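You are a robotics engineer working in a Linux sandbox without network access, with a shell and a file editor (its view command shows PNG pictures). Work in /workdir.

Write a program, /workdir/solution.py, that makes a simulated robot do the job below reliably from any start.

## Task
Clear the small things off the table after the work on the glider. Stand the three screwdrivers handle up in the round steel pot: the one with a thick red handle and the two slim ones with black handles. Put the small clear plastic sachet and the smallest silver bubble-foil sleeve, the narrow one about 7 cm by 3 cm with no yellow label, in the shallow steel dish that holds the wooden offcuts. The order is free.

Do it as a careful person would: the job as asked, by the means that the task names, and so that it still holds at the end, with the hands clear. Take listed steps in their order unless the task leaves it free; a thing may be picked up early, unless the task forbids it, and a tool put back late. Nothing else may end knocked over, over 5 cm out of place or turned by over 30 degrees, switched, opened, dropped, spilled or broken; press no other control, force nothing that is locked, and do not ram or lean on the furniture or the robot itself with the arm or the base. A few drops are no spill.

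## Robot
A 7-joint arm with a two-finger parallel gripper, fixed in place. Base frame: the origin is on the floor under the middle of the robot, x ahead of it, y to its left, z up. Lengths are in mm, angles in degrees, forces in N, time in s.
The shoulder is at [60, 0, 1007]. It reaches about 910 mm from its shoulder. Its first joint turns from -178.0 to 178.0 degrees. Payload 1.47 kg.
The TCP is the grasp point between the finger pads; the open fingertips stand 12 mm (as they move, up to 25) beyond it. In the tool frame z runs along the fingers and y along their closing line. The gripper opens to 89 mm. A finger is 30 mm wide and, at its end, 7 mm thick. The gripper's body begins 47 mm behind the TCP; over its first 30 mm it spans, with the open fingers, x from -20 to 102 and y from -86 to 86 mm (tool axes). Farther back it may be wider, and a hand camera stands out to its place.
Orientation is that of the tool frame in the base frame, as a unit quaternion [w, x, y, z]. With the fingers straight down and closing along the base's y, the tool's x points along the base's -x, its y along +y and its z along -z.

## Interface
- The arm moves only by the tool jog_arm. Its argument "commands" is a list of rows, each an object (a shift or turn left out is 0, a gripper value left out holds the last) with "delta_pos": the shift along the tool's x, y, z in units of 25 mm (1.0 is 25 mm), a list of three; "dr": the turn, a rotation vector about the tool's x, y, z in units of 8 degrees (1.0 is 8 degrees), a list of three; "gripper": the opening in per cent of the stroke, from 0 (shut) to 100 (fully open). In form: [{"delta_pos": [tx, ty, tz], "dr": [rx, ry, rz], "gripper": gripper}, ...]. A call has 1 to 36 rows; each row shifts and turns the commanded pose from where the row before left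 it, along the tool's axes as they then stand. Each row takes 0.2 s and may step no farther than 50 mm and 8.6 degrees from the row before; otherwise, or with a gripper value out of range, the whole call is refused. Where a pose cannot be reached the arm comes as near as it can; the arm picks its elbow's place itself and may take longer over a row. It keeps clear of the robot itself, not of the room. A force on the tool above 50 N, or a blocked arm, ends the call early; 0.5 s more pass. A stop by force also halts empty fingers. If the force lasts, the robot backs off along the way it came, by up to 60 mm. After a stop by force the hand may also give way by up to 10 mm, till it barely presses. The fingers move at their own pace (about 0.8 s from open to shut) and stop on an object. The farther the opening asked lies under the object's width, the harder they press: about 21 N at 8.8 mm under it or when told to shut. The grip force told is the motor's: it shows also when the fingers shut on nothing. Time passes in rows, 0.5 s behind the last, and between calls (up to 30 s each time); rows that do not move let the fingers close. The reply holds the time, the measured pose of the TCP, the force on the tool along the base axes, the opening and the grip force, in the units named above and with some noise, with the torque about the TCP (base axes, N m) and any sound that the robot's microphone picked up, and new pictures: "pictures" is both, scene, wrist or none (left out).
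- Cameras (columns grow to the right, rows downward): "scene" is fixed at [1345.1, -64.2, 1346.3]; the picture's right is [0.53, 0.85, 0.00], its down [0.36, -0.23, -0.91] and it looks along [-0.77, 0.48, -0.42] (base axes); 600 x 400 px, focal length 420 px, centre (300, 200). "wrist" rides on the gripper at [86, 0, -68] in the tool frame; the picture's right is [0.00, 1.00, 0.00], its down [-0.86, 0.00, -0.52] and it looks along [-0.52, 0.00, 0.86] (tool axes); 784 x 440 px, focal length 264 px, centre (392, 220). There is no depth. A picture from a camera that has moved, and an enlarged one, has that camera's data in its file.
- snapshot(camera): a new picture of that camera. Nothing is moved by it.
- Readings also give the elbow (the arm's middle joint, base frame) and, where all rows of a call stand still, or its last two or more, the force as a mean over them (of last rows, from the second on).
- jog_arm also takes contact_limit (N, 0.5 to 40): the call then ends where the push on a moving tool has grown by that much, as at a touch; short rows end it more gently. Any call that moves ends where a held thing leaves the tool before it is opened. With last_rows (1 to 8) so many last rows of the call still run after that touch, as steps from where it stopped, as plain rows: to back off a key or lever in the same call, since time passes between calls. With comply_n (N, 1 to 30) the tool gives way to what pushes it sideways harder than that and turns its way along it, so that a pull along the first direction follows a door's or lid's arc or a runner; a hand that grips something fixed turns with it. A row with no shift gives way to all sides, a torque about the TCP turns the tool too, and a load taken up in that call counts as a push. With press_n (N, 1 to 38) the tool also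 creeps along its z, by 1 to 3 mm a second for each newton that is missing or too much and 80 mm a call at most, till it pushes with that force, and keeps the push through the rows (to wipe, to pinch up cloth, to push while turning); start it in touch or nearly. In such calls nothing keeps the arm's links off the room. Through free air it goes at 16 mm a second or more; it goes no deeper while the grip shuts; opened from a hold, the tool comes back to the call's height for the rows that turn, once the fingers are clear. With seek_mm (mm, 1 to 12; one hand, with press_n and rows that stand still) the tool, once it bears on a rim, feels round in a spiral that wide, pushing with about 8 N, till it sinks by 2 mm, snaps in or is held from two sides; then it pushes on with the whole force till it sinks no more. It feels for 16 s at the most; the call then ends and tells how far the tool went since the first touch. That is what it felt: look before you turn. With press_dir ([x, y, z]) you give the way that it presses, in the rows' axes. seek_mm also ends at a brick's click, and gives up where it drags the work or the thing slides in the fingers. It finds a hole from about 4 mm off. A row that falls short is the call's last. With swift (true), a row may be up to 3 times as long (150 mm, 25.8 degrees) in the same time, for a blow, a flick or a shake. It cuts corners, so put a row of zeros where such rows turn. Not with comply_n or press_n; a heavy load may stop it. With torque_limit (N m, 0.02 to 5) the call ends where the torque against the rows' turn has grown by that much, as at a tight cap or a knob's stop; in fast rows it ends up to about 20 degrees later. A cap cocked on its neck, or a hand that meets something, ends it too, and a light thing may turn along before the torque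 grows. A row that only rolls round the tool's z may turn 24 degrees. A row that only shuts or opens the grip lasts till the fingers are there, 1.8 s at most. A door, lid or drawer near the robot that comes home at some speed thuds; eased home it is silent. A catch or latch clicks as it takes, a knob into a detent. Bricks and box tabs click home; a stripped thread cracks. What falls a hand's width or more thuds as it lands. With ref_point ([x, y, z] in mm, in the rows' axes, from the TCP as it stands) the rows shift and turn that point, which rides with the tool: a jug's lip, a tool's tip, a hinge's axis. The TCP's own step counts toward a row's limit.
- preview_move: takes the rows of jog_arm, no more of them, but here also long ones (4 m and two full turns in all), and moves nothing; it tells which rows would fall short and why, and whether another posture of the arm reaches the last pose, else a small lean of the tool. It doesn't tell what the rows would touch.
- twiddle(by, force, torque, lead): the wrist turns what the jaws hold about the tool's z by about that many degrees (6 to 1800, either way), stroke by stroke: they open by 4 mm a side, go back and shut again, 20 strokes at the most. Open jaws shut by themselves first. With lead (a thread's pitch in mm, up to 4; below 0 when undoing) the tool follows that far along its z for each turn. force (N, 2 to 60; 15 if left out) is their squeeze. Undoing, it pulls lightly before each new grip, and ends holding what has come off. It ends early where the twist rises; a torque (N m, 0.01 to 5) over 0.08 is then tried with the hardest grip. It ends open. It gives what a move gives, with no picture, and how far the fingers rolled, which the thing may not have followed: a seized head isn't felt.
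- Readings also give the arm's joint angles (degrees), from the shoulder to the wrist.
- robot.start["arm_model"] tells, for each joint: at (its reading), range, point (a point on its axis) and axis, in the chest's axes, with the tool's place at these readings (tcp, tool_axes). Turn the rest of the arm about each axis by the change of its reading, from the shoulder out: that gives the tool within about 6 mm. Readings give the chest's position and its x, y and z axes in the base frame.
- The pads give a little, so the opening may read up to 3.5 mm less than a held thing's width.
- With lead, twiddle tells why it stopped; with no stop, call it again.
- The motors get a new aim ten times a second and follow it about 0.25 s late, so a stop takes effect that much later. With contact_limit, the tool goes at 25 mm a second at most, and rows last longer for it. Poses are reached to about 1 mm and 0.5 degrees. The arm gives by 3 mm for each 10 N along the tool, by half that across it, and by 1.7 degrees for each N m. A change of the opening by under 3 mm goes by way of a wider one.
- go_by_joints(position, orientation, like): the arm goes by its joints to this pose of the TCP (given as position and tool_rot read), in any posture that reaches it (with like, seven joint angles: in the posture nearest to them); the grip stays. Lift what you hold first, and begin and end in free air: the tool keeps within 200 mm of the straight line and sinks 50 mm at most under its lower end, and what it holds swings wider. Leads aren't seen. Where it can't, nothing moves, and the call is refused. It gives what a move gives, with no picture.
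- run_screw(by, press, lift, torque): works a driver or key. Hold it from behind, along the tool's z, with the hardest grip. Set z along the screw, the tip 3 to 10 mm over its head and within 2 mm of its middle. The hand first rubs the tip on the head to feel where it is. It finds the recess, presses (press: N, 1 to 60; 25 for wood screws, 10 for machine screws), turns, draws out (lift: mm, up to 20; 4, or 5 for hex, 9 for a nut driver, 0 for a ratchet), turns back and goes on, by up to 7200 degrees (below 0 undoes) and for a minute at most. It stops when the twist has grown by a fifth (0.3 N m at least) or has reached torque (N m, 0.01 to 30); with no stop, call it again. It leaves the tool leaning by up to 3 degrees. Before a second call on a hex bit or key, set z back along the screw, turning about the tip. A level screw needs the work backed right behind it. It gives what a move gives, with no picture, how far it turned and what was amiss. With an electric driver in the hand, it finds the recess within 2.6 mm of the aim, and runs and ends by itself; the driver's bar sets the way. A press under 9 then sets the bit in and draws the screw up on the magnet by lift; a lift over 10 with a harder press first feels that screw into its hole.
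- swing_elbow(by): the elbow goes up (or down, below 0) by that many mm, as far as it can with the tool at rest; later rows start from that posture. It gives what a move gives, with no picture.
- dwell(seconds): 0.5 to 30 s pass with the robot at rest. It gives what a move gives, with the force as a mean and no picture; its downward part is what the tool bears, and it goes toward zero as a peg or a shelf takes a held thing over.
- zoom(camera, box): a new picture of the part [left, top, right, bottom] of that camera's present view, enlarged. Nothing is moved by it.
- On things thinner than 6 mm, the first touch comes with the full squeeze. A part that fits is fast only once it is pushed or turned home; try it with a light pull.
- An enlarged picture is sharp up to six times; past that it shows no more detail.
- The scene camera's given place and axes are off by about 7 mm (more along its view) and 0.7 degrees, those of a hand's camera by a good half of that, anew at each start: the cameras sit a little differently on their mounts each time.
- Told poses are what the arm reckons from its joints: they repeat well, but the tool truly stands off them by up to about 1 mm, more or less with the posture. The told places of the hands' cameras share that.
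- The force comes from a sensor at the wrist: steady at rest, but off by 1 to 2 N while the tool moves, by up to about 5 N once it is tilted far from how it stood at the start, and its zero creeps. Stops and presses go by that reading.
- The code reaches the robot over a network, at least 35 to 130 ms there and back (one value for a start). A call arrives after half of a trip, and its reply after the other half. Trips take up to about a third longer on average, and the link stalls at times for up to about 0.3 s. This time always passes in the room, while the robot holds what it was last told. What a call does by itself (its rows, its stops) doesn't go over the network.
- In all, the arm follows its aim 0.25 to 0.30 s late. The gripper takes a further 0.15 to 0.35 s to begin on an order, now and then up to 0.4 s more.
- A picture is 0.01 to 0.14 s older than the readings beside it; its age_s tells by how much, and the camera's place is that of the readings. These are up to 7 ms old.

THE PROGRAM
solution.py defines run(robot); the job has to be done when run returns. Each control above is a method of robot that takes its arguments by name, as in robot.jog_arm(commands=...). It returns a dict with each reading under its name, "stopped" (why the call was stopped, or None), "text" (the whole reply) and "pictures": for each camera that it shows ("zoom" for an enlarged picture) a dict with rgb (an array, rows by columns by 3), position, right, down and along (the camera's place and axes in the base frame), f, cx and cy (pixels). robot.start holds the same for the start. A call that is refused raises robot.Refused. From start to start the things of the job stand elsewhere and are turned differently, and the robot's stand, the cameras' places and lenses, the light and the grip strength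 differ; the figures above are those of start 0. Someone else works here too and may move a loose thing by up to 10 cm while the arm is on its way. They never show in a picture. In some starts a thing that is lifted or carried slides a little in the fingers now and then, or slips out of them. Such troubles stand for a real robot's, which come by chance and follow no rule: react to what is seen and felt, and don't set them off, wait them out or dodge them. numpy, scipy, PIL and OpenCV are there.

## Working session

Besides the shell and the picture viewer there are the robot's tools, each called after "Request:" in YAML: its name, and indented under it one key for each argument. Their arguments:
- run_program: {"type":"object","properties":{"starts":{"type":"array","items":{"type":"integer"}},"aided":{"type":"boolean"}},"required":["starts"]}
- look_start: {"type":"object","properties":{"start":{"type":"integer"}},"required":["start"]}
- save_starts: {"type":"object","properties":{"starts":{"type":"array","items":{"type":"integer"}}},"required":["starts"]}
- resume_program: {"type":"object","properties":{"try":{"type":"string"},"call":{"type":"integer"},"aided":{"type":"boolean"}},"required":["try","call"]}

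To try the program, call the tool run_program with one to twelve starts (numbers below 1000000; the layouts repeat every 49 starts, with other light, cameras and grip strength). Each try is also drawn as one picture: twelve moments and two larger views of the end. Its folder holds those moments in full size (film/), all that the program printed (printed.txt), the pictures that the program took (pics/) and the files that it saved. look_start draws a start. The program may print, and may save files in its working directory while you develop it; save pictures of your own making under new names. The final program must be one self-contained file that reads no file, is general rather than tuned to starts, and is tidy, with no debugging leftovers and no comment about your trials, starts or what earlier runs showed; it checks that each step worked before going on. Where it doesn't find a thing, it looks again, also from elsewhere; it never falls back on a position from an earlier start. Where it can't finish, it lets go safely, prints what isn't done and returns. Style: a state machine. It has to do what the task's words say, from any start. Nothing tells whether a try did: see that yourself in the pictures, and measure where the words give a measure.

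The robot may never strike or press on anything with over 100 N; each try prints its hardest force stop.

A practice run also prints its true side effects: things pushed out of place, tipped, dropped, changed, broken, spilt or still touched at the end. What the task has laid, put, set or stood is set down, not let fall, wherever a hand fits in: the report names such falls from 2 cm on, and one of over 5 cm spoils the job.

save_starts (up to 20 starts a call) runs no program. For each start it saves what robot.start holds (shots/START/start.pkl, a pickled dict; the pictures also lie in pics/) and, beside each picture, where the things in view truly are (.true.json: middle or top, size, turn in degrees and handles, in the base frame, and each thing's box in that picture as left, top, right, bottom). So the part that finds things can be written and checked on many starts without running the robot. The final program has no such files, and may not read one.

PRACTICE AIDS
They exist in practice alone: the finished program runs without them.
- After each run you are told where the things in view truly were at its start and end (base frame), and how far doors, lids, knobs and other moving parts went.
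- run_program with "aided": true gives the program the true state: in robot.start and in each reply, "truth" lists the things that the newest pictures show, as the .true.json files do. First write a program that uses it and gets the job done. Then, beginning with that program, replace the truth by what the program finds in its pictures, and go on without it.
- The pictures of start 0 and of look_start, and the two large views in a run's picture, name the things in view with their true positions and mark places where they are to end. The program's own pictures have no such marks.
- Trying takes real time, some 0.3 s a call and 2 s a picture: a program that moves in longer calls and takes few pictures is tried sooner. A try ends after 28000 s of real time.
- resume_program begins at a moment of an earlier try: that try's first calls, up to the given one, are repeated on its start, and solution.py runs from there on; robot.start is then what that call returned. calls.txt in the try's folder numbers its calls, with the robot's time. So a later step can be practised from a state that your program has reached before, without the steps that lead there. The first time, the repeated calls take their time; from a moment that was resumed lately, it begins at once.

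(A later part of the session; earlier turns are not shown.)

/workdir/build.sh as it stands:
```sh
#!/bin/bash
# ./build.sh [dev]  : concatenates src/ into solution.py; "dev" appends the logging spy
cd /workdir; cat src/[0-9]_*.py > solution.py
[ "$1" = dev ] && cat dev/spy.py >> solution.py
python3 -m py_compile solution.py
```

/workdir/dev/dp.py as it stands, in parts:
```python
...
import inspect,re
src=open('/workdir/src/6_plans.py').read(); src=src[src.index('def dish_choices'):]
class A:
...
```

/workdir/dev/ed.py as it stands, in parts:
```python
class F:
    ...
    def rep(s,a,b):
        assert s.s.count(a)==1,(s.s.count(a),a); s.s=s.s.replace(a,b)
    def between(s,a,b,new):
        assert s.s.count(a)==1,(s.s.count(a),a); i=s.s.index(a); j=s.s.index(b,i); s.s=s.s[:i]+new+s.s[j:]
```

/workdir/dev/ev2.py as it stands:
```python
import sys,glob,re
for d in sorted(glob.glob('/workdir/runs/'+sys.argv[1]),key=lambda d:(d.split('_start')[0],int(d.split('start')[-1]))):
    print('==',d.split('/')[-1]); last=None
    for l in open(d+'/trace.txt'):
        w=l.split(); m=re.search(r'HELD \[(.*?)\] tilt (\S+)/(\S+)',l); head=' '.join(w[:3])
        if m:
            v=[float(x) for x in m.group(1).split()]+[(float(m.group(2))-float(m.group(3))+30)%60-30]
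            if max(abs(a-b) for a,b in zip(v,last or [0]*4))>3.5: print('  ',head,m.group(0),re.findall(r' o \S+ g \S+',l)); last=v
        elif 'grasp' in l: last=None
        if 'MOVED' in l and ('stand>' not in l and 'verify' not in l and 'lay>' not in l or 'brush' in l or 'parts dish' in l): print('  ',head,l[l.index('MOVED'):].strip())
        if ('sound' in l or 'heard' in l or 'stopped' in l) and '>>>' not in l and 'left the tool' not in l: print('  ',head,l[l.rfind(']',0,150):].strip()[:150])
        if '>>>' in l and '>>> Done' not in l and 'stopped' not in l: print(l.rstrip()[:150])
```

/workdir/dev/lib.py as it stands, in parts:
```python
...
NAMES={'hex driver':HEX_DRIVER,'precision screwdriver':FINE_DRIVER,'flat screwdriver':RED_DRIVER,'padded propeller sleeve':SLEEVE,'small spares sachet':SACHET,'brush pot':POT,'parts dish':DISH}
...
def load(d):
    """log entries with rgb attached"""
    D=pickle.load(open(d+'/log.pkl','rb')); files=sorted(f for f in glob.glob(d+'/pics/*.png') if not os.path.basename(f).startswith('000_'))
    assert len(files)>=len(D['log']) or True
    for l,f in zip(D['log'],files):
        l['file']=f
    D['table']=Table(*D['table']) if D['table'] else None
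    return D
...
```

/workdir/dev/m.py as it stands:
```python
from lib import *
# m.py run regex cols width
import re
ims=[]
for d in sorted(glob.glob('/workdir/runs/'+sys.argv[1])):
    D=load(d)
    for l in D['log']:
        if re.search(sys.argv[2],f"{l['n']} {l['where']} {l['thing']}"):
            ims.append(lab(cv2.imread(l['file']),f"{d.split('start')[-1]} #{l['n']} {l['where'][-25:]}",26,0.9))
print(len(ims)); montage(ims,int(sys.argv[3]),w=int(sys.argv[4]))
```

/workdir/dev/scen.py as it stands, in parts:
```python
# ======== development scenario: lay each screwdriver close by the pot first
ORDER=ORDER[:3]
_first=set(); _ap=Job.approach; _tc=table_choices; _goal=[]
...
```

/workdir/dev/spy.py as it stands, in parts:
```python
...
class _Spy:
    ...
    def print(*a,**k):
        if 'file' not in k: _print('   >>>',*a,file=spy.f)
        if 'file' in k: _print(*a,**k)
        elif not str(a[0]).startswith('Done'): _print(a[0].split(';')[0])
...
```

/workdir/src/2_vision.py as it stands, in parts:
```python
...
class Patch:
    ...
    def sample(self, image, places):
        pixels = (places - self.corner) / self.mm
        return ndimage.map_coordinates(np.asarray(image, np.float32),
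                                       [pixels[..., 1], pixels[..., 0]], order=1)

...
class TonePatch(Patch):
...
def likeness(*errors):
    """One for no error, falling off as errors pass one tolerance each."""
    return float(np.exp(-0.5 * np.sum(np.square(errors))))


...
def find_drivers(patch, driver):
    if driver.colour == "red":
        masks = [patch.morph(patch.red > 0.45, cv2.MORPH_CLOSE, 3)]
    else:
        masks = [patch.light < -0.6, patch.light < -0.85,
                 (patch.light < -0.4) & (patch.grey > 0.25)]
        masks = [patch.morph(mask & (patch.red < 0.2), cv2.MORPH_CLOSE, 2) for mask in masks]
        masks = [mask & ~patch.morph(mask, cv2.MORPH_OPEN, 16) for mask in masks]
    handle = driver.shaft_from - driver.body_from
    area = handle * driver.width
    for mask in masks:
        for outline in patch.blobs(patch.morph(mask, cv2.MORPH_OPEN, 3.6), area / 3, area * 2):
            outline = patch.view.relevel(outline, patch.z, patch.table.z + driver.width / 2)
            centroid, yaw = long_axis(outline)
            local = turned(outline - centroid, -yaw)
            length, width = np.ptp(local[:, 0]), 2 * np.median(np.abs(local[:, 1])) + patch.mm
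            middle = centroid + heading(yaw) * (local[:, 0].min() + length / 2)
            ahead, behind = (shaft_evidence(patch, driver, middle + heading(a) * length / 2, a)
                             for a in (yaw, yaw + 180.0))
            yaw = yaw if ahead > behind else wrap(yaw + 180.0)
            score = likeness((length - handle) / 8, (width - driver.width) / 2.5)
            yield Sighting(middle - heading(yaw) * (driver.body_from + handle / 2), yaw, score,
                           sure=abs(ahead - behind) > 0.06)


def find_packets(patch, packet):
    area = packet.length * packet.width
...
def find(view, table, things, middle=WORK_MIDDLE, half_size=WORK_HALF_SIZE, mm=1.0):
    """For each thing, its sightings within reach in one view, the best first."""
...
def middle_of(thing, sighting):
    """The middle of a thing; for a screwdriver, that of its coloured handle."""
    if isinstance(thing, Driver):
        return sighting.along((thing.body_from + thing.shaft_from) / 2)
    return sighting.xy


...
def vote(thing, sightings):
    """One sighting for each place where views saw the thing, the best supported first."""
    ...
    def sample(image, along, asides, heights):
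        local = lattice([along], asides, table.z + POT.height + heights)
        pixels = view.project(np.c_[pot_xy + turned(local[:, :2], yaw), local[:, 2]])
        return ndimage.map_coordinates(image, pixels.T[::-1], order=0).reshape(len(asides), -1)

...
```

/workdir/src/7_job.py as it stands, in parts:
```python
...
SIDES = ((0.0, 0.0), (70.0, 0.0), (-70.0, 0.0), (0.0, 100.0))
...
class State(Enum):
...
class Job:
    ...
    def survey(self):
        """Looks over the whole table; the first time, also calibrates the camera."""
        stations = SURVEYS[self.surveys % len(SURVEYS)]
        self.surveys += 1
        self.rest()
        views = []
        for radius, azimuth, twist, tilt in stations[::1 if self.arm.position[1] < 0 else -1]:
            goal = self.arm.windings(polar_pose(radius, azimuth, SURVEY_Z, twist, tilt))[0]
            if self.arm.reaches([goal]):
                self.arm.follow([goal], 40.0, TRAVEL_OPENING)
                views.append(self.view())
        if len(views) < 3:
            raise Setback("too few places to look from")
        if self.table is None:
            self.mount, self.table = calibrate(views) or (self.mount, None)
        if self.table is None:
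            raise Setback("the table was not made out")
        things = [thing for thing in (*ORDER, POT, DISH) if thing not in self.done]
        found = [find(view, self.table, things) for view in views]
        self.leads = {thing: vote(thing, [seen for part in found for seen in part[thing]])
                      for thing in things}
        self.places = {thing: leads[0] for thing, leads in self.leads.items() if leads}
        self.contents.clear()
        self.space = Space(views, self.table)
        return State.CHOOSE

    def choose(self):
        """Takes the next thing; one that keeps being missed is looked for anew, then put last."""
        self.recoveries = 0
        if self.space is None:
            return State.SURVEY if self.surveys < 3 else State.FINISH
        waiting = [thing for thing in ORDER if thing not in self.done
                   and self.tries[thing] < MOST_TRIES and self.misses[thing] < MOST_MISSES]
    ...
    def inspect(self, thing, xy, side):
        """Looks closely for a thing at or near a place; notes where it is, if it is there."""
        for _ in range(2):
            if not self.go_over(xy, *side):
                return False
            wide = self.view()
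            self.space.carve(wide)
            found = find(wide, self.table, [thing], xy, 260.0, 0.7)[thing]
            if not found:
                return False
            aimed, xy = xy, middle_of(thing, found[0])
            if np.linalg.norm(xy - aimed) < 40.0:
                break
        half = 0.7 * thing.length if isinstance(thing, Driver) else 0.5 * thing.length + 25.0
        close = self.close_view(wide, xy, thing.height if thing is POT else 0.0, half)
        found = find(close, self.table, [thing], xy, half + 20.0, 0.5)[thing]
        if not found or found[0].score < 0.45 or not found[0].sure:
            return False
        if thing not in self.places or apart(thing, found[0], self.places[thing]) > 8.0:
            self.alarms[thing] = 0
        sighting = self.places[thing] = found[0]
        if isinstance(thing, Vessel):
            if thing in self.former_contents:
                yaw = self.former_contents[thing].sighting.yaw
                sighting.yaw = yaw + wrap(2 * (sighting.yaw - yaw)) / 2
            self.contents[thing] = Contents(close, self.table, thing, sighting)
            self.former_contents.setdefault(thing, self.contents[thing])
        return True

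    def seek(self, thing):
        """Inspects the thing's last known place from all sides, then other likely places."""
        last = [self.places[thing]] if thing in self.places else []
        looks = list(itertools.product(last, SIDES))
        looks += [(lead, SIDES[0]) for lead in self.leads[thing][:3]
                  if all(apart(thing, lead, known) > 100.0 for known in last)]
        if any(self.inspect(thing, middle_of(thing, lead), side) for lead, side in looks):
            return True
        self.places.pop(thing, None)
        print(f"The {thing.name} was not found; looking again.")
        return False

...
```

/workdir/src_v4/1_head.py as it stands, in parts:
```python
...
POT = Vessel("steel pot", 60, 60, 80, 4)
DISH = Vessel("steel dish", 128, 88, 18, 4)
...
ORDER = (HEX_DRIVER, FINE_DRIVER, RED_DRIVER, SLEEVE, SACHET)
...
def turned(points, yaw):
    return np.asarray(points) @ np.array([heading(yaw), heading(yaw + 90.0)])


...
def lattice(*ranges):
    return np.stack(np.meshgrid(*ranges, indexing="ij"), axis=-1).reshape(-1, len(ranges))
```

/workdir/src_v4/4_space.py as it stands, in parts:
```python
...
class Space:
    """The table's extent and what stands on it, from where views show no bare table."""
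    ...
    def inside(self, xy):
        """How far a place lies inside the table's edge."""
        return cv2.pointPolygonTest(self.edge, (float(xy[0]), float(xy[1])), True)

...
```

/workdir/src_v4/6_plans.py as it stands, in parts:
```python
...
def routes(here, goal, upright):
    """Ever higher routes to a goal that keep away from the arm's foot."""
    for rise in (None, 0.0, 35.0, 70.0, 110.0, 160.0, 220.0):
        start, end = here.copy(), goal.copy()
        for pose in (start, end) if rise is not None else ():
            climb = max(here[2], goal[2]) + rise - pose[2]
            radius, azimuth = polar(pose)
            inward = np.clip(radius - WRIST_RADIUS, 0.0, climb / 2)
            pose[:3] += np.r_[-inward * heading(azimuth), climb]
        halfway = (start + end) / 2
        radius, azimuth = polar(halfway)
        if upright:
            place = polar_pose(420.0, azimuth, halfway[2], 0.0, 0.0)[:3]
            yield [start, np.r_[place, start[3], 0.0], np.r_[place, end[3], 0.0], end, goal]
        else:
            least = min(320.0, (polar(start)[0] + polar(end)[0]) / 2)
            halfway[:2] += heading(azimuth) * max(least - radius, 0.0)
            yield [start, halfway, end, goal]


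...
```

View /workdir/dev/a.png

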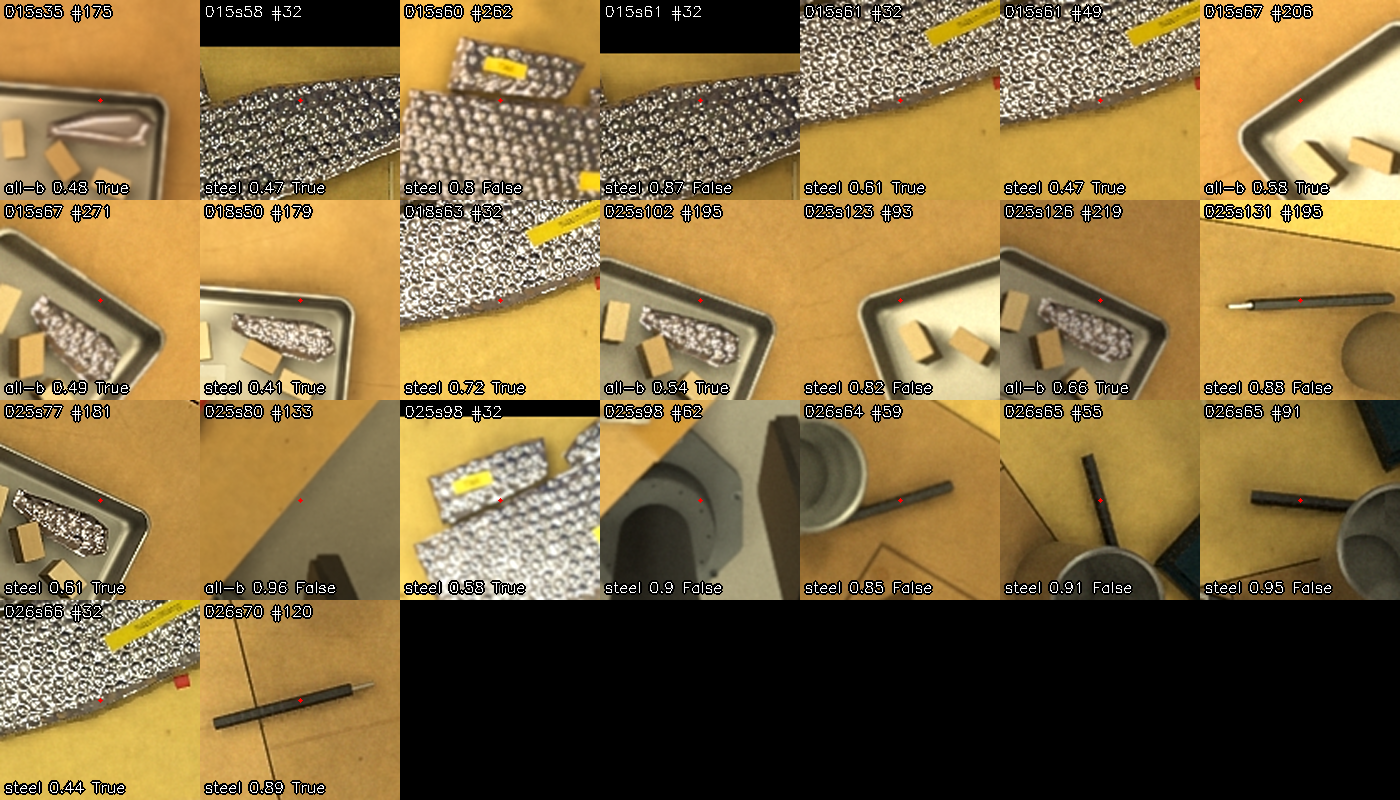

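```bash
cd /workdir; python3 - <<'EOF'
import sys; sys.path.insert(0,'dev')
from ed import F
with F('src/2_vision.py') as f:
    f.rep('''            score = likeness((length - handle) / 8, (width - driver.width) / 2.5)
''','''            score = likeness((length - handle) / 8, (width - driver.width) / 2.5)
            flanks = lattice(np.linspace(-0.5, 0.5, 21) * length, [-width / 2 - 4, width / 2 + 4])
            bare = patch.sample(patch.grey, middle + turned(flanks, yaw)) < 0.2
            if bare.reshape(-1, 2).mean(axis=0).min() < 0.3:
                score *= 0.5
''')
EOF
cd dev; python3 fm2.py | tail -1; python3 fm.py | tail -2
```

```text
1 [(('steel', 'hex driver', False), 6, 0.95), (('steel', 'foam crumb', False), 1, 0.43), (('steel', 'balsa offcut', False), 1, 0.41), (('all-b', 'flat screwdriver', False), 1, 0.48), (('steel', 'flat screwdriver', False), 1, 0.45), (('steel', 'hex driver', True), 1, 0.89)]
1 survey 104 Counter({0: 104}) 3.5961538461538463 []
1 close 190 [1.  1.7 3. ] [84.7 95.  99. ] [('011_start24', 33, 'all-b', np.float64(3.3), 1.0, True), ('011_start24', 63, 'steel', np.float64(3.8), 0.99, True), ('011_start24', 84, 'steel', np.float64(3.6), 0.99, True), ('025_start126', 80, 'steel', np.float64(3.4), 0.99, True), ('026_start64', 72, 'all-b', 99, 0, False), ('026_start65', 68, 'all-b', 99, 0, False)]
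```

```bash
cd /workdir; awk 'length>100{print FILENAME": "FNR}' src/*; ./build.sh dev; cat dev/scen.py >> solution.py; python3 -m py_compile solution.py
```

```text
(no output)
```

Request:
run_program:
  starts: [64,65,66,131,52,58]
  aided: true

```text
start 64: the program ran to its end; ended at 501 s after 299 calls; force stops 0; side effects: none; picture: runs/027_start64/film.png
truly, at the start (base frame, mm): hex driver middle [554.0, 441.0, 804.0], turned -151.0 degrees; brush pot middle [668.0, 97.0, 840.0], turned 6.0 degrees; foam model stand middle [726.0, 638.0, 943.0], turned -45.0 degrees; precision screwdriver middle [501.0, 6.0, 804.0], turned -15.0 degrees; flat screwdriver middle [359.0, 78.0, 809.0], turned 13.0 degrees; padded propeller sleeve middle [278.0, 470.0, 804.0], turned 49.0 degrees; parts dish middle [360.0, 347.0, 809.0], turned -45.0 degrees; small spares sachet middle [126.0, 271.0, 802.0], turned -136.0 degrees
truly, at the end (base frame, mm): hex driver middle [672.0, 103.0, 854.0], turned 97.0 degrees; brush pot middle [668.0, 97.0, 840.0], turned 6.0 degrees; foam model stand middle [726.0, 638.0, 943.0], turned -45.0 degrees; precision screwdriver middle [660.0, 104.0, 858.0], turned 93.0 degrees; flat screwdriver middle [667.0, 103.0, 876.0], turned 96.0 degrees; padded propeller sleeve middle [278.0, 470.0, 804.0], turned 49.0 degrees; parts dish middle [360.0, 347.0, 809.0], turned -45.0 degrees; small spares sachet middle [126.0, 271.0, 802.0], turned -136.0 degrees; balsa offcut middle [373.0, 315.0, 810.0], turned -65.0 degrees
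truly, parts that move: starboard aileron turns from -18 (shut) to 18 (open) degrees: 5.5 at the start, 5.5 to 5.5 on the way, 5.5 at the end; port aileron turns from -18 (shut) to 18 (open) degrees: 0 at the start, 0 to 0 on the way, 0 at the end; checker test button slides from 0 (shut) to 2 (open) mm: -0 at the start, -0 to -0 on the way, -0 at the end; battery checker bay contact slides from 0 (shut) to 2 (open) mm: -0 at the start, -0 to -0 on the way, -0 at the end; charger mode dial turns from -35 (shut) to 35 (open) degrees: -35 at the start, -35 to -35 on the way, -35 at the end
scene
grasp: stopped in row 6: the held thing left the tool
scene
scene
grasp: the red screwdriver slipped out
scene

start 65: the program ran to its end; ended at 465 s after 279 calls; force stops 0; side effects: none; picture: runs/027_start65/film.png
truly, at the start (base frame, mm): hex driver middle [589.0, 476.0, 804.0], turned -151.0 degrees; brush pot middle [653.0, 290.0, 840.0], turned -24.0 degrees; foam model stand middle [762.0, 673.0, 943.0], turned -45.0 degrees; precision screwdriver middle [667.0, 71.0, 804.0], turned 135.0 degrees; flat screwdriver middle [340.0, 216.0, 809.0], turned -22.0 degrees; padded propeller sleeve middle [293.0, 594.0, 804.0], turned 138.0 degrees; parts dish middle [396.0, 382.0, 809.0], turned -45.0 degrees; small spares sachet middle [209.0, 455.0, 802.0], turned -144.0 degrees; balsa offcut middle [378.0, 414.0, 810.0], turned -125.0 degrees; balsa offcut middle [393.0, 382.0, 810.0], turned -95.0 degrees; balsa offcut middle [408.0, 350.0, 810.0], turned -65.0 degrees
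truly, at the end (base frame, mm): hex driver middle [656.0, 297.0, 854.0], turned 115.0 degrees; brush pot middle [653.0, 290.0, 840.0], turned -24.0 degrees; foam model stand middle [762.0, 673.0, 943.0], turned -45.0 degrees; precision screwdriver middle [645.0, 295.0, 858.0], turned 109.0 degrees; flat screwdriver middle [655.0, 296.0, 875.0], turned 101.0 degrees; padded propeller sleeve middle [293.0, 594.0, 804.0], turned 138.0 degrees; parts dish middle [396.0, 382.0, 809.0], turned -45.0 degrees; small spares sachet middle [209.0, 455.0, 802.0], turned -144.0 degrees; balsa offcut middle [408.0, 350.0, 810.0], turned -65.0 degrees; balsa offcut middle [393.0, 382.0, 810.0], turned -95.0 degrees; balsa offcut middle [378.0, 414.0, 810.0], turned -125.0 degrees
truly, parts that move: starboard aileron turns from -18 (shut) to 18 (open) degrees: 5.5 at the start, 5.5 to 5.5 on the way, 5.5 at the end; checker test button slides from 0 (shut) to 2 (open) mm: -0 at the start, -0 to -0 on the way, -0 at the end; charger mode dial turns from -35 (shut) to 35 (open) degrees: -35 at the start, -35 to -35 on the way, -35 at the end
scene
turn: no way to a free place with the all-black screwdriver
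grasp: the all-black screwdriver no longer shows in its place
scene
scene

start 66: the program ran to its end; ended at 522 s after 293 calls; force stops 0; side effects: none; picture: runs/027_start66/film.png
truly, at the start (base frame, mm): hex driver middle [554.0, 441.0, 804.0], turned -151.0 degrees; brush pot middle [550.0, 252.0, 840.0], turned 66.0 degrees; foam model stand middle [726.0, 638.0, 943.0], turned -45.0 degrees; precision screwdriver middle [559.0, 33.0, 804.0], turned 116.0 degrees; flat screwdriver middle [260.0, 238.0, 809.0], turned -53.0 degrees; padded propeller sleeve middle [380.0, 471.0, 804.0], turned -76.0 degrees; parts dish middle [361.0, 346.0, 809.0], turned -45.0 degrees; small spares sachet middle [248.0, 413.0, 802.0], turned -21.0 degrees; balsa offcut middle [373.0, 315.0, 810.0], turned -65.0 degrees; balsa offcut middle [358.0, 346.0, 810.0], turned -95.0 degrees; balsa offcut middle [343.0, 378.0, 810.0], turned -125.0 degrees; starboard aileron middle [747.0, 452.0, 1086.0], turned to 5.5 degrees (shut -18.0, open 18.0)
truly, at the end (base frame, mm): hex driver middle [548.0, 242.0, 854.0], turned -46.0 degrees; brush pot middle [550.0, 252.0, 840.0], turned 66.0 degrees; foam model stand middle [726.0, 638.0, 943.0], turned -45.0 degrees; precision screwdriver middle [559.0, 250.0, 858.0], turned -47.0 degrees; flat screwdriver middle [552.0, 247.0, 875.0], turned -47.0 degrees; padded propeller sleeve middle [380.0, 471.0, 804.0], turned -76.0 degrees; parts dish middle [361.0, 346.0, 809.0], turned -45.0 degrees; small spares sachet middle [248.0, 413.0, 802.0], turned -21.0 degrees; balsa offcut middle [373.0, 315.0, 810.0], turned -65.0 degrees; balsa offcut middle [358.0, 346.0, 810.0], turned -95.0 degrees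; balsa offcut middle [343.0, 378.0, 810.0], turned -125.0 degrees; starboard aileron middle [747.0, 452.0, 1086.0], turned to 5.5 degrees (shut -18.0, open 18.0); hex key holder middle [725.0, 295.0, 810.0], turned 147.0 degrees
truly, parts that move: starboard aileron turns from -18 (shut) to 18 (open) degrees: 5.5 at the start, 5.5 to 5.5 on the way, 5.5 at the end; port aileron turns from -18 (shut) to 18 (open) degrees: 0 at the start, 0 to 0 on the way, 0 at the end; checker test button slides from 0 (shut) to 2 (open) mm: -0 at the start, -0 to -0 on the way, -0 at the end
scene
scene
The steel-capped black screwdriver was not found
The steel-capped black screwdriver does not show in the steel pot
scene

start 131: the program ran to its end; ended at 829 s after 545 calls; force stops 0; side effects: none; picture: runs/027_start131/film.png
truly, at the start (base frame, mm): hex driver middle [589.0, 476.0, 804.0], turned -151.0 degrees; brush pot middle [689.0, 175.0, 840.0], turned 88.0 degrees; foam model stand middle [761.0, 674.0, 943.0], turned -45.0 degrees; precision screwdriver middle [470.0, 4.0, 804.0], turned -62.0 degrees; flat screwdriver middle [366.0, 127.0, 809.0], turned 135.0 degrees; padded propeller sleeve middle [437.0, 504.0, 804.0], turned 124.0 degrees; parts dish middle [396.0, 382.0, 809.0], turned -45.0 degrees; small spares sachet middle [224.0, 394.0, 802.0], turned 86.0 degrees; balsa offcut middle [408.0, 350.0, 810.0], turned -65.0 degrees; balsa offcut middle [393.0, 382.0, 810.0], turned -95.0 degrees; balsa offcut middle [378.0, 414.0, 810.0], turned -125.0 degrees
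truly, at the end (base frame, mm): hex driver middle [745.0, 184.0, 804.0], turned -78.0 degrees; brush pot middle [689.0, 175.0, 840.0], turned 88.0 degrees; foam model stand middle [761.0, 674.0, 943.0], turned -45.0 degrees; precision screwdriver middle [686.0, 165.0, 858.0], turned -62.0 degrees; flat screwdriver middle [704.0, 163.0, 878.0], turned -40.0 degrees; padded propeller sleeve middle [437.0, 504.0, 804.0], turned 124.0 degrees; parts dish middle [396.0, 382.0, 809.0], turned -45.0 degrees; small spares sachet middle [224.0, 394.0, 802.0], turned 86.0 degrees; balsa offcut middle [408.0, 350.0, 810.0], turned -65.0 degrees; balsa offcut middle [393.0, 382.0, 810.0], turned -95.0 degrees
truly, parts that move: starboard aileron turns from -18 (shut) to 18 (open) degrees: 5.5 at the start, 5.5 to 5.5 on the way, 5.5 at the end; checker test button slides from 0 (shut) to 2 (open) mm: -0 at the start, -0 to -0 on the way, -0 at the end; port aileron turns from -18 (shut) to 18 (open) degrees: 0 at the start, 0 to 0 on the way, 0 at the end
scene
The all-black screwdriver was not found
The steel pot was not found
The all-black screwdriver does not show in the steel pot
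The all-black screwdriver was not found
The all-black screwdriver does not show in the steel pot
The all-black screwdriver was not found
The all-black screwdriver does not show in the steel pot
scene
grasp: stopped in row 6: the held thing left the tool
scene
turn: no way to a free place with the steel-capped black screwdriver
scene
stand: stopped in row 11: the held thing left the tool
The all-black screwdriver was not found
The all-black screwdriver does not show in the steel pot
The all-black screwdriver was not found
The all-black screwdriver does not show in the steel pot
The all-black screwdriver was not found

start 52: the program ran to its end; ended at 398 s after 218 calls; force stops 0; side effects: none; picture: runs/027_start52/film.png
truly, at the start (base frame, mm): hex driver middle [625.0, 441.0, 804.0], turned -151.0 degrees; brush pot middle [561.0, 220.0, 840.0], turned 177.0 degrees; foam model stand middle [797.0, 638.0, 943.0], turned -45.0 degrees; precision screwdriver middle [812.0, 38.0, 804.0], turned -77.0 degrees; flat screwdriver middle [648.0, -30.0, 809.0], turned 127.0 degrees; padded propeller sleeve middle [360.0, 528.0, 804.0], turned 69.0 degrees; parts dish middle [431.0, 347.0, 809.0], turned -45.0 degrees; small spares sachet middle [296.0, 369.0, 802.0], turned 99.0 degrees; balsa offcut middle [443.0, 315.0, 810.0], turned -65.0 degrees; balsa offcut middle [428.0, 347.0, 810.0], turned -95.0 degrees; balsa offcut middle [414.0, 378.0, 810.0], turned -125.0 degrees
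truly, at the end (base frame, mm): hex driver middle [562.0, 213.0, 854.0], turned -42.0 degrees; brush pot middle [561.0, 220.0, 840.0], turned 177.0 degrees; foam model stand middle [797.0, 638.0, 943.0], turned -45.0 degrees; precision screwdriver middle [570.0, 220.0, 858.0], turned -42.0 degrees; flat screwdriver middle [565.0, 216.0, 875.0], turned -47.0 degrees; padded propeller sleeve middle [360.0, 528.0, 804.0], turned 69.0 degrees; parts dish middle [431.0, 347.0, 809.0], turned -45.0 degrees; small spares sachet middle [296.0, 369.0, 802.0], turned 99.0 degrees; balsa offcut middle [443.0, 315.0, 810.0], turned -65.0 degrees; balsa offcut middle [428.0, 347.0, 810.0], turned -95.0 degrees; balsa offcut middle [414.0, 378.0, 810.0], turned -125.0 degrees
truly, parts that move: starboard aileron turns from -18 (shut) to 18 (open) degrees: 5.5 at the start, 5.5 to 5.5 on the way, 5.5 at the end; checker test button slides from 0 (shut) to 2 (open) mm: -0 at the start, -0 to -0 on the way, -0 at the end; charger mode dial turns from -35 (shut) to 35 (open) degrees: -35 at the start, -35 to -35 on the way, -35 at the end; port aileron turns from -18 (shut) to 18 (open) degrees: 0 at the start, 0 to 0 on the way, 0 at the end
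scene
scene
turn: no way to a free place with the red screwdriver

start 58: the program ran to its end; ended at 363 s after 226 calls; force stops 0; side effects: none; picture: runs/027_start58/film.png
truly, at the start (base frame, mm): hex driver middle [519.0, 476.0, 804.0], turned -151.0 degrees; brush pot middle [643.0, 207.0, 840.0], turned -52.0 degrees; foam model stand middle [691.0, 674.0, 943.0], turned -45.0 degrees; precision screwdriver middle [673.0, 126.0, 804.0], turned -136.0 degrees; flat screwdriver middle [481.0, 57.0, 809.0], turned 34.0 degrees; padded propeller sleeve middle [242.0, 591.0, 804.0], turned -107.0 degrees; parts dish middle [325.0, 382.0, 809.0], turned -45.0 degrees; small spares sachet middle [135.0, 446.0, 802.0], turned -9.0 degrees; balsa offcut middle [337.0, 350.0, 810.0], turned -65.0 degrees; balsa offcut middle [322.0, 382.0, 810.0], turned -95.0 degrees; balsa offcut middle [307.0, 414.0, 810.0], turned -125.0 degrees
truly, at the end (base frame, mm): hex driver middle [646.0, 215.0, 854.0], turned 123.0 degrees; brush pot middle [643.0, 207.0, 840.0], turned -52.0 degrees; foam model stand middle [691.0, 674.0, 943.0], turned -45.0 degrees; precision screwdriver middle [657.0, 205.0, 859.0], turned 54.0 degrees; flat screwdriver middle [651.0, 217.0, 874.0], turned 77.0 degrees; padded propeller sleeve middle [242.0, 591.0, 804.0], turned -107.0 degrees; parts dish middle [325.0, 382.0, 809.0], turned -45.0 degrees; small spares sachet middle [135.0, 446.0, 802.0], turned -9.0 degrees; balsa offcut middle [337.0, 350.0, 810.0], turned -65.0 degrees; balsa offcut middle [322.0, 382.0, 810.0], turned -95.0 degrees; balsa offcut middle [307.0, 414.0, 810.0], turned -125.0 degrees; finest hex key middle [662.0, 343.0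, 818.0], turned 147.0 degrees; fine hex key middle [669.0, 340.0, 820.0], turned 147.0 degrees; hex key holder middle [689.0, 330.0, 810.0], turned 147.0 degrees; starboard aileron middle [711.0, 488.0, 1086.0], turned to 5.5 degrees (shut -18.0, open 18.0)
truly, parts that move: port aileron turns from -18 (shut) to 18 (open) degrees: 0 at the start, 0 to 0 on the way, 0 at the end; starboard aileron turns from -18 (shut) to 18 (open) degrees: 5.5 at the start, 5.5 to 5.5 on the way, 5.5 at the end; checker test button slides from 0 (shut) to 2 (open) mm: -0 at the start, -0 to -0 on the way, -0 at the end; charger mode dial turns from -35 (shut) to 35 (open) degrees: -35 at the start, -35 to -35 on the way, -35 at the end
scene
turn: no way to a free place with the all-black screwdriver
scene
turn: no way to a free place with the steel-capped black screwdriver
grasp: the steel-capped black screwdriver no longer shows in its place
scene
turn: no way to a free place with the red screwdriver
```

```bash
cd /workdir/dev; sed -n 50,100p ../runs/027_start131/trace.txt | cut -c1-170; python3 m.py 027_start131 '^([5-9][0-9]) .*inspect' 4 390
```

```text
63   PIC survey>view 
65 t109 survey [349.5 77.3 1117.2 15.4 10.0] o 60.4 g 0.1 F [-0.2 -0.3 0.2] q [-7 -44 13 130 11 83 -12]   
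66   PIC survey>view 
68 t112 survey [524.1 -65.5 1117.8 -8.4 40.4] o 60.4 g 0.1 F [-0.6 0.0 0.5] q [-18 -30 9 137 9 32 -6]   
69   PIC survey>view 
71 t114 survey [321.0 -150.8 1117.5 -29.6 9.7] o 60.4 g 0.1 F [-0.1 0.3 0.3] q [-31 -42 1 130 1 82 -1]   
72   PIC survey>view 
74 t116 survey [419.4 -302.2 1117.3 -40.3 40.2] o 60.4 g 0.2 F [-0.3 -0.4 0.5] q [-36 -29 -3 137 -4 32 3]   
75   PIC survey>view 
77 t119 survey [213.5 -423.1 1117.9 -69.9 35.1] o 60.4 g 0.0 F [-0.5 -0.3 -0.3] q [-56 -32 -11 135 -11 41 8]   
78   PIC survey>view 
80 t138 locate>seek>inspect>go_over>travel [599.8 150.0 1014.0 15.4 25.2] o 60.4 g 0.0 F [-0.4 -0.2 0.6] q [-10 -1 25 119 1 36 -0]   
81   PIC locate>seek>inspect>view 
82   PIC locate>seek>inspect>close_view 
84 t145 locate>seek>inspect>go_over>travel [236.4 -499.3 1016.9 -70.4 24.8] o 60.4 g 0.1 F [-0.5 0.0 -0.2] q [-52 -7 -18 125 -4 37 3]   
85   PIC locate>seek>inspect>view 
87 t148 locate>seek>inspect>go_over>travel [236.3 -498.9 1015.3 -0.6 25.5] o 60.4 g 0.0 F [-0.3 0.2 0.6] q [-52 6 -30 106 31 67 -93]   
88   PIC locate>seek>inspect>view 
90 t155 locate>seek>inspect>go_over>travel [236.1 -498.8 1014.4 219.2 25.2] o 60.4 g 0.1 F [-0.2 0.0 -0.3] q [-50 6 -11 106 -26 66 90]   
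91   PIC locate>seek>inspect>view 
93 t159 locate>seek>inspect>go_over>travel [269.0 -594.3 1015.0 -70.5 25.2] o 60.4 g 0.0 F [-0.5 -0.2 0.1] q [-68 12 -3 103 1 40 -1]   
94   PIC locate>seek>inspect>view 
96 t163 locate>seek>inspect>go_over>travel [544.0 -283.5 1013.1 -30.5 24.9] o 60.4 g 0.0 F [-0.6 0.0 0.5] q [-45 -0 15 119 -1 36 1]   
97   PIC locate>seek>inspect>view 
   >>> The all-black screwdriver was not found; looking again.
99 t168 verify>seek>inspect>go_over>travel [598.8 150.5 1016.0 15.6 25.1] o 60.4 g 0.0 F [-0.3 0.1 0.5] q [-23 -1 38 119 2 37 -1]   
100   PIC verify>seek>inspect>view 
101   PIC verify>seek>inspect>close_view 
   >>> The all-black screwdriver does not show in the steel pot; looking for it.
103 t172 survey>rest>travel [445.7 107.0 1117.5 15.6 0.0] o 60.4 g 0.1 F [0.2 0.3 0.2] q [-25 -18 33 107 10 88 -9]   
105 t175 survey [87.8 318.5 1116.8 75.1 15.1] o 60.4 g 0.0 F [0.2 0.3 0.1] q [18 -62 34 129 38 92 -29]   
106   PIC survey>view 
108 t177 survey [229.4 362.5 1116.3 94.8 30.0] o 60.4 g 0.0 F [0.2 0.1 0.5] q [17 -39 26 130 43 71 -63]   
109   PIC survey>view 
111 t180 survey [272.2 252.9 1117.7 160.1 -0.0] o 60.4 g 0.0 F [-0.2 0.2 0.4] q [24 -30 19 118 9 90 -120]   
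112   PIC survey>view 
114 t186 survey [428.7 257.8 1116.8 25.0 35.1] o 60.4 g 0.0 F [-0.3 0.5 1.0] q [-10 -40 37 133 30 47 -12]   
115   PIC survey>view 
117 t188 survey [384.8 57.3 1117.7 9.8 25.1] o 60.4 g 0.0 F [-0.2 0.0 0.5] q [-16 -52 16 140 19 67 -17]   
118   PIC survey>view 
120 t190 survey [484.1 -153.5 1116.4 -9.6 34.7] o 60.4 g 0.1 F [-0.3 0.0 1.0] q [-29 -30 5 134 15 43 -22]   
121   PIC survey>view 
123 t196 survey [312.4 -211.3 1116.8 209.9 0.1] o 60.4 g 0.0 F [0.0 0.1 0.2] q [-77 -32 26 118 13 91 96]   
124   PIC survey>view 
126 t199 survey [289.5 -327.7 1116.8 -85.2 30.1] o 60.4 g 0.1 F [-0.2 0.0 0.1] q [-65 -36 14 134 -9 56 37]   
127   PIC survey>view 
129 t212 survey [213.7 -423.1 1116.8 -69.9 34.9] o 60.4 g 0.0 F [-0.5 -0.3 0.1] q [-60 -31 -8 135 -7 41 5]   
130   PIC survey>view 
132 t215 survey [420.7 -301.5 1116.7 -39.8 40.0] o 60.4 g 0.1 F [-0.5 0.1 0.6] q [-42 -29 2 137 2 32 -2]   
133   PIC survey>view 
135 t217 survey [319.2 -149.8 1117.3 -30.4 10.0] o 60.4 g 0.1 F [0.0 0.4 0.5] q [-37 -42 4 130 3 82 -3]   
7
```

View /workdir/dev/a.png

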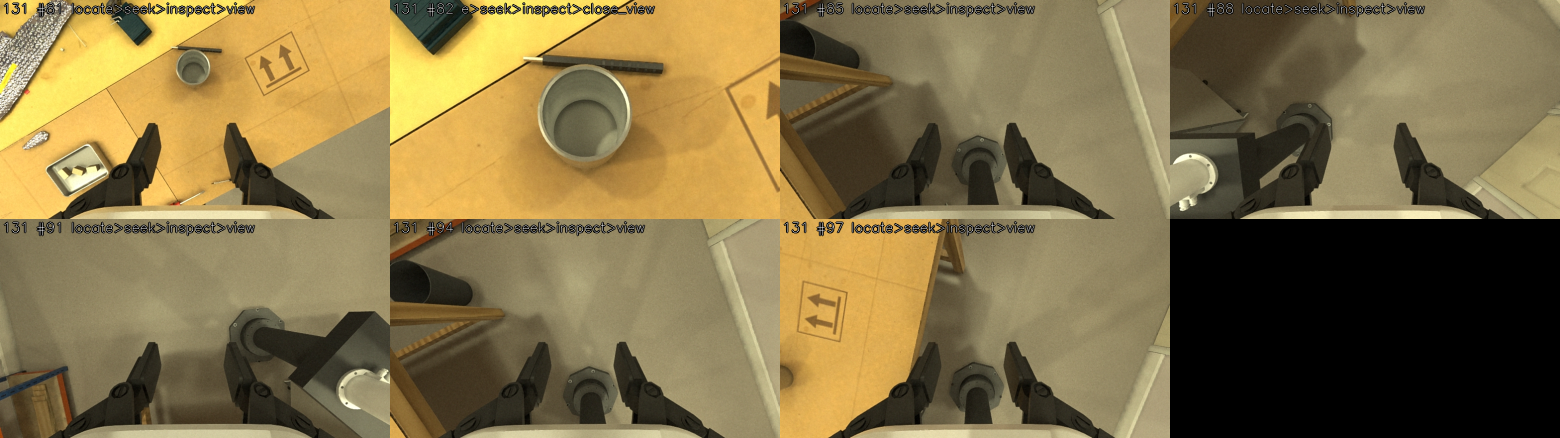

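```bash
cd /workdir/dev; sed -n 26,48p ../runs/027_start131/trace.txt | cut -c1-190; python3 ev2.py '027*' | cut -c1-150 | head -70
```

```text
36 t64 grasp>grip [544.7 450.9 879.8 29.4 -0.0] o 28.1 g 0.0 F [-0.1 0.1 -0.2] q [35 44 12 68 -10 69 18]   
37 t66 grasp>feel [543.8 450.5 847.0 29.4 -0.2] o 28.1 g 0.0 F [0.3 0.0 -0.1] q [35 46 12 71 -10 64 18]   
38 t68 grasp>touch_down>feel [543.7 451.6 829.2 29.0 0.2] o 28.1 g 0.0 F [0.2 0.1 0.1] q [35 47 12 73 -10 62 19]   
39 t70 grasp>touch_down>feel [544.1 452.2 825.3 29.0 0.2] o 28.1 g 0.1 F [-0.2 0.0 0.8] q [35 47 12 73 -10 61 19] TOUCH  
40 t72 grasp>shift>move [544.1 451.8 825.8 29.0 0.3] o 28.1 g 0.1 F [-0.1 0.0 -0.3] q [35 47 12 73 -10 61 19]   
41   PIC grasp>view 
42 t74 grasp>grip [544.1 451.8 825.8 29.0 0.3] o 8.8 g 27.3 F [0.0 0.1 -0.2] q [35 47 12 73 -10 61 19]   
43 t75 grasp>shift>move [543.5 451.1 856.3 29.0 0.2] o 8.8 g 28.5 F [0.1 0.0 -0.2] q [35 45 12 71 -9 65 19]    HELD [-0 0 0] tilt 1/0
45 t80 turn>set_down>carry>travel [756.5 132.7 880.4 101.6 -0.0] o 8.8 g 27.7 F [0.2 0.1 0.1] q [5 62 17 38 -16 82 -86]    HELD [-0 -0 0] tilt 1/0
46 t84 turn>set_down>touch_down>feel [755.9 132.7 828.3 101.6 -0.0] o 8.8 g 27.8 F [0.3 0.2 0.1] q [4 62 17 46 -16 73 -85]    HELD [-0 -1 -0] tilt 1/0
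47 t86 turn>set_down>touch_down>feel [755.5 132.7 826.0 101.7 0.1] o 8.8 g 27.6 F [0.4 -0.2 1.0] q [4 63 17 45 -16 74 -85] TOUCH   HELD [1 0 -0] tilt 1/0
48 t87 turn>set_down>let_go>grip [755.5 132.7 826.0 101.7 0.1] o 28.3 g 0.0 F [0.3 -0.3 0.1] q [4 63 17 45 -16 74 -85]   
49 t90 turn>set_down>let_go>shift>move [755.4 132.1 870.5 101.7 0.1] o 28.3 g 0.1 F [0.3 -0.1 0.2] q [4 62 17 39 -15 80 -86]   
   >>> The all-black screwdriver was not found; looking again.
   >>> The steel pot was not found; looking again.
   >>> The all-black screwdriver does not show in the steel pot; looking for it.
51 t96 survey>rest>travel [452.9 76.6 1117.9 101.8 -0.3] o 60.4 g 0.0 F [0.0 0.2 0.2] q [-12 -15 19 107 5 88 -95]   
53 t100 survey [99.4 448.4 1116.9 84.9 34.8] o 60.4 g 0.1 F [0.5 0.1 0.5] q [35 -41 38 132 41 51 -30]   
54   PIC survey>view 
56 t102 survey [210.1 259.8 1116.9 59.9 10.4] o 60.4 g 0.1 F [-0.1 0.2 -0.1] q [23 -48 22 130 20 86 -21]   
57   PIC survey>view 
59 t104 survey [349.0 370.1 1116.6 51.9 39.9] o 60.4 g 0.0 F [-0.1 0.1 0.9] q [19 -33 28 136 30 37 -22]   
60   PIC survey>view 
== 027_start52
   >>> scene all-b 4 179 0
   118 t221 grasp>grip MOVED precision screwdriver [-5 -1 0] tilt 1
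   >>> scene red s 4 180 0
   >>> turn: no way to a free place with the red screwdriver
== 027_start58
   >>> scene all-b 5 180 0
   >>> turn: no way to a free place with the all-black screwdriver
   >>> scene steel 4 0 45
   >>> turn: no way to a free place with the steel-capped black screwdriver
   122 t199 grasp>feel MOVED precision screwdriver [-55 17 0] tilt 0
   >>> grasp: the steel-capped black screwdriver no longer shows in its place
   >>> scene red s 147 0 -30
   >>> turn: no way to a free place with the red screwdriver
== 027_start64
   >>> scene all-b 34 180 0
   45 t87 turn>set_down>carry>travel HELD [-0 1 2] tilt 20/0 [' o 7.4 g 24.3']
   67 t122 turn>set_down>carry>travel HELD [1 -1 3] tilt 17/0 [' o 8.2 g 24.3']
   86 t153 grasp>shift>move HELD [-20 0 22] tilt 0/0 [' o 0.0 g 20.1']
   >>> scene steel 69 180 55
   >>> scene red s 4 180 0
   219 t371 grasp>shift>move HELD [-0 -4 31] tilt 45/0 [' o 0.0 g 17.1']
   >>> grasp: the red screwdriver slipped out
   >>> scene red s 4 180 0
   239 t398 grasp>shift>move HELD [-2 1 -0] tilt 45/0 [' o 17.9 g 24.3']
   260 t433 grasp>shift>move HELD [3 1 3] tilt 45/0 [' o 17.9 g 24.2']
   281 t468 grasp>shift>move HELD [2 0 1] tilt 45/0 [' o 17.9 g 23.7']
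   283 t472 stand>carry>travel HELD [2 1 -0] tilt 90/90 [' o 17.9 g 23.7']
== 027_start65
   >>> scene all-b 19 180 0
   >>> turn: no way to a free place with the all-black screwdriver
   65 t109 grasp>feel MOVED hex driver [90 -40 0] tilt 0
   >>> grasp: the all-black screwdriver no longer shows in its place
   >>> scene steel 118 0 0
   >>> scene red s 148 0 -30
   240 t397 grasp>shift>move HELD [-2 0 -4] tilt 0/0 [' o 4.0 g 26.0']
== 027_start66
   >>> scene all-b 19 179 0
   >>> scene steel 4 180 -15
   >>> The steel-capped black screwdriver was not found; looking again.
   >>> The steel-capped black screwdriver does not show in the steel pot; looking for it.
   183 t317 turn>set_down>touch_down>feel HELD [4 -0 -0] tilt 0/0 [' o 8.4 g 27.8']
   >>> scene red s 5 180 0
   258 t456 turn>set_down>touch_down>feel HELD [4 -0 -1] tilt 0/0 [' o 18.1 g 27.5']
== 027_start131
   >>> scene all-b 4 0 0
   >>> The all-black screwdriver was not found; looking again.
   >>> The steel pot was not found; looking again.
   >>> The all-black screwdriver does not show in the steel pot; looking for it.
   >>> The all-black screwdriver was not found; looking again.
   >>> The all-black screwdriver does not show in the steel pot; looking for it.
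   >>> The all-black screwdriver was not found; looking again.
   >>> The all-black screwdriver does not show in the steel pot; looking for it.
   >>> scene steel 69 180 24
   222 t346 grasp>shift>move HELD [-15 0 25] tilt 0/0 [' o 0.0 g 19.7']
   >>> scene steel 69 180 24
   >>> turn: no way to a free place with the steel-capped black screwdriver
   >>> scene red s 148 180 55
   325 t514 grasp>shift>move HELD [-4 0 -6] tilt 1/0 [' o 4.8 g 26.2']
   348 t550 stand>carry>travel HELD [-41 42 52] tilt 0/21 [' o 0.0 g 22.6']
   >>> The all-black screwdriver was not found; looking again.
   >>> The all-black screwdriver does not show in the steel pot; looking for it.
   >>> The all-black screwdriver was not found; looking again.
   >>> The all-black screwdriver does not show in the steel pot; looking for it.
   >>> The all-black screwdriver was not found; looking again.
```

```bash
cd /workdir; cat > /tmp/e.py <<'EOF'
import sys; sys.path.insert(0,'dev')
from ed import F
with F('src/6_plans.py') as f:
    f.rep('''    for rise in (None, 0.0, 35.0, 70.0, 110.0, 160.0, 220.0):
''','''    for slant, rise in itertools.product((0.5, 0.0), (None, 0.0, 35.0, 70.0, 110.0, 160.0, 220.0)):
''')
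    f.rep("0.0, climb / 2)","0.0, slant * climb)")
with F('src/7_job.py') as f:
    f.between('''        things = [thing for thing in (*ORDER, POT, DISH)''','''        return State.CHOOSE

    def choose''','''        self.space = Space(views, self.table)
        things = [thing for thing in (*ORDER, POT, DISH) if thing not in self.done]
        found = [find(view, self.table, things) for view in views]
        self.leads = {thing: vote(thing, [seen for part in found for seen in part[thing]
                                          if self.space.inside(middle_of(thing, seen)) > -10.0])
                      for thing in things}
        self.places = {thing: leads[0] for thing, leads in self.leads.items() if leads}
        self.contents.clear()
''')
    f.between('''        """Inspects the thing's last known place from all sides''','''            return True
        self.places.pop''','''        """Inspects the thing's last place from all sides, other leads, then what the pot hides."""
        last = [middle_of(thing, self.places[thing])] if thing in self.places else []
        leads = [middle_of(thing, lead) for lead in self.leads[thing][:3]]
        looks = list(itertools.product(last, SIDES))
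        looks += [(xy, SIDES[0]) for xy in leads
                  if all(np.linalg.norm(xy - known) > 100.0 for known in last)]
        if POT in self.places and thing is not POT:
            looks.append((self.places[POT].xy, SIDES[-1]))
        if any(self.inspect(thing, xy, side) for xy, side in looks):
''')
EOF
python3 /tmp/e.py; awk 'length>100{print FILENAME": "FNR}' src/*; cd dev; cat > /tmp/i.py <<'EOF'
import sys; sys.path.insert(0,'/workdir/dev')
from lib import *
R=[]
for d in sorted(glob.glob('../runs/01[0158]*')+glob.glob('../runs/02[567]*')):
    D=pickle.load(open(d+'/log.pkl','rb'))
    if D.get('edge') is None: continue
    m={}
    for l in D['log']:
        for t in l['truth']:
            if t['name'] in NAMES and t['centre'][2]<812: m[t['name']]=min(m.get(t['name'],999),cv2.pointPolygonTest(D['edge'],tuple(map(float,t['centre'][:2])),True))
    R+=[(round(v),k,d[8:]) for k,v in m.items()]
print(sorted(R)[:12])
EOF
python3 /tmp/i.py
```

```text
[(22, 'small spares sachet', '011_start15'), (22, 'small spares sachet', '026_start64'), (22, 'small spares sachet', '027_start64'), (23, 'small spares sachet', '015_start67'), (25, 'small spares sachet', '025_start123'), (28, 'small spares sachet', '010_start34'), (31, 'flat screwdriver', '010_start21'), (31, 'flat screwdriver', '025_start70'), (35, 'flat screwdriver', '026_start70'), (35, 'precision screwdriver', '027_start131'), (36, 'precision screwdriver', '015_start33'), (40, 'precision screwdriver', '025_start131')]
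```

```bash
cd /workdir; sed -i 's/middle_of(thing, seen)) > -10.0/middle_of(thing, seen)) > -40.0/' src/7_job.py; ./build.sh dev; cat dev/scen.py >> solution.py; sed -i 's/^ORDER=ORDER\[:3\]/ORDER=ORDER[:2]/' solution.py; python3 -m py_compile solution.py
```

```text
(no output)
```

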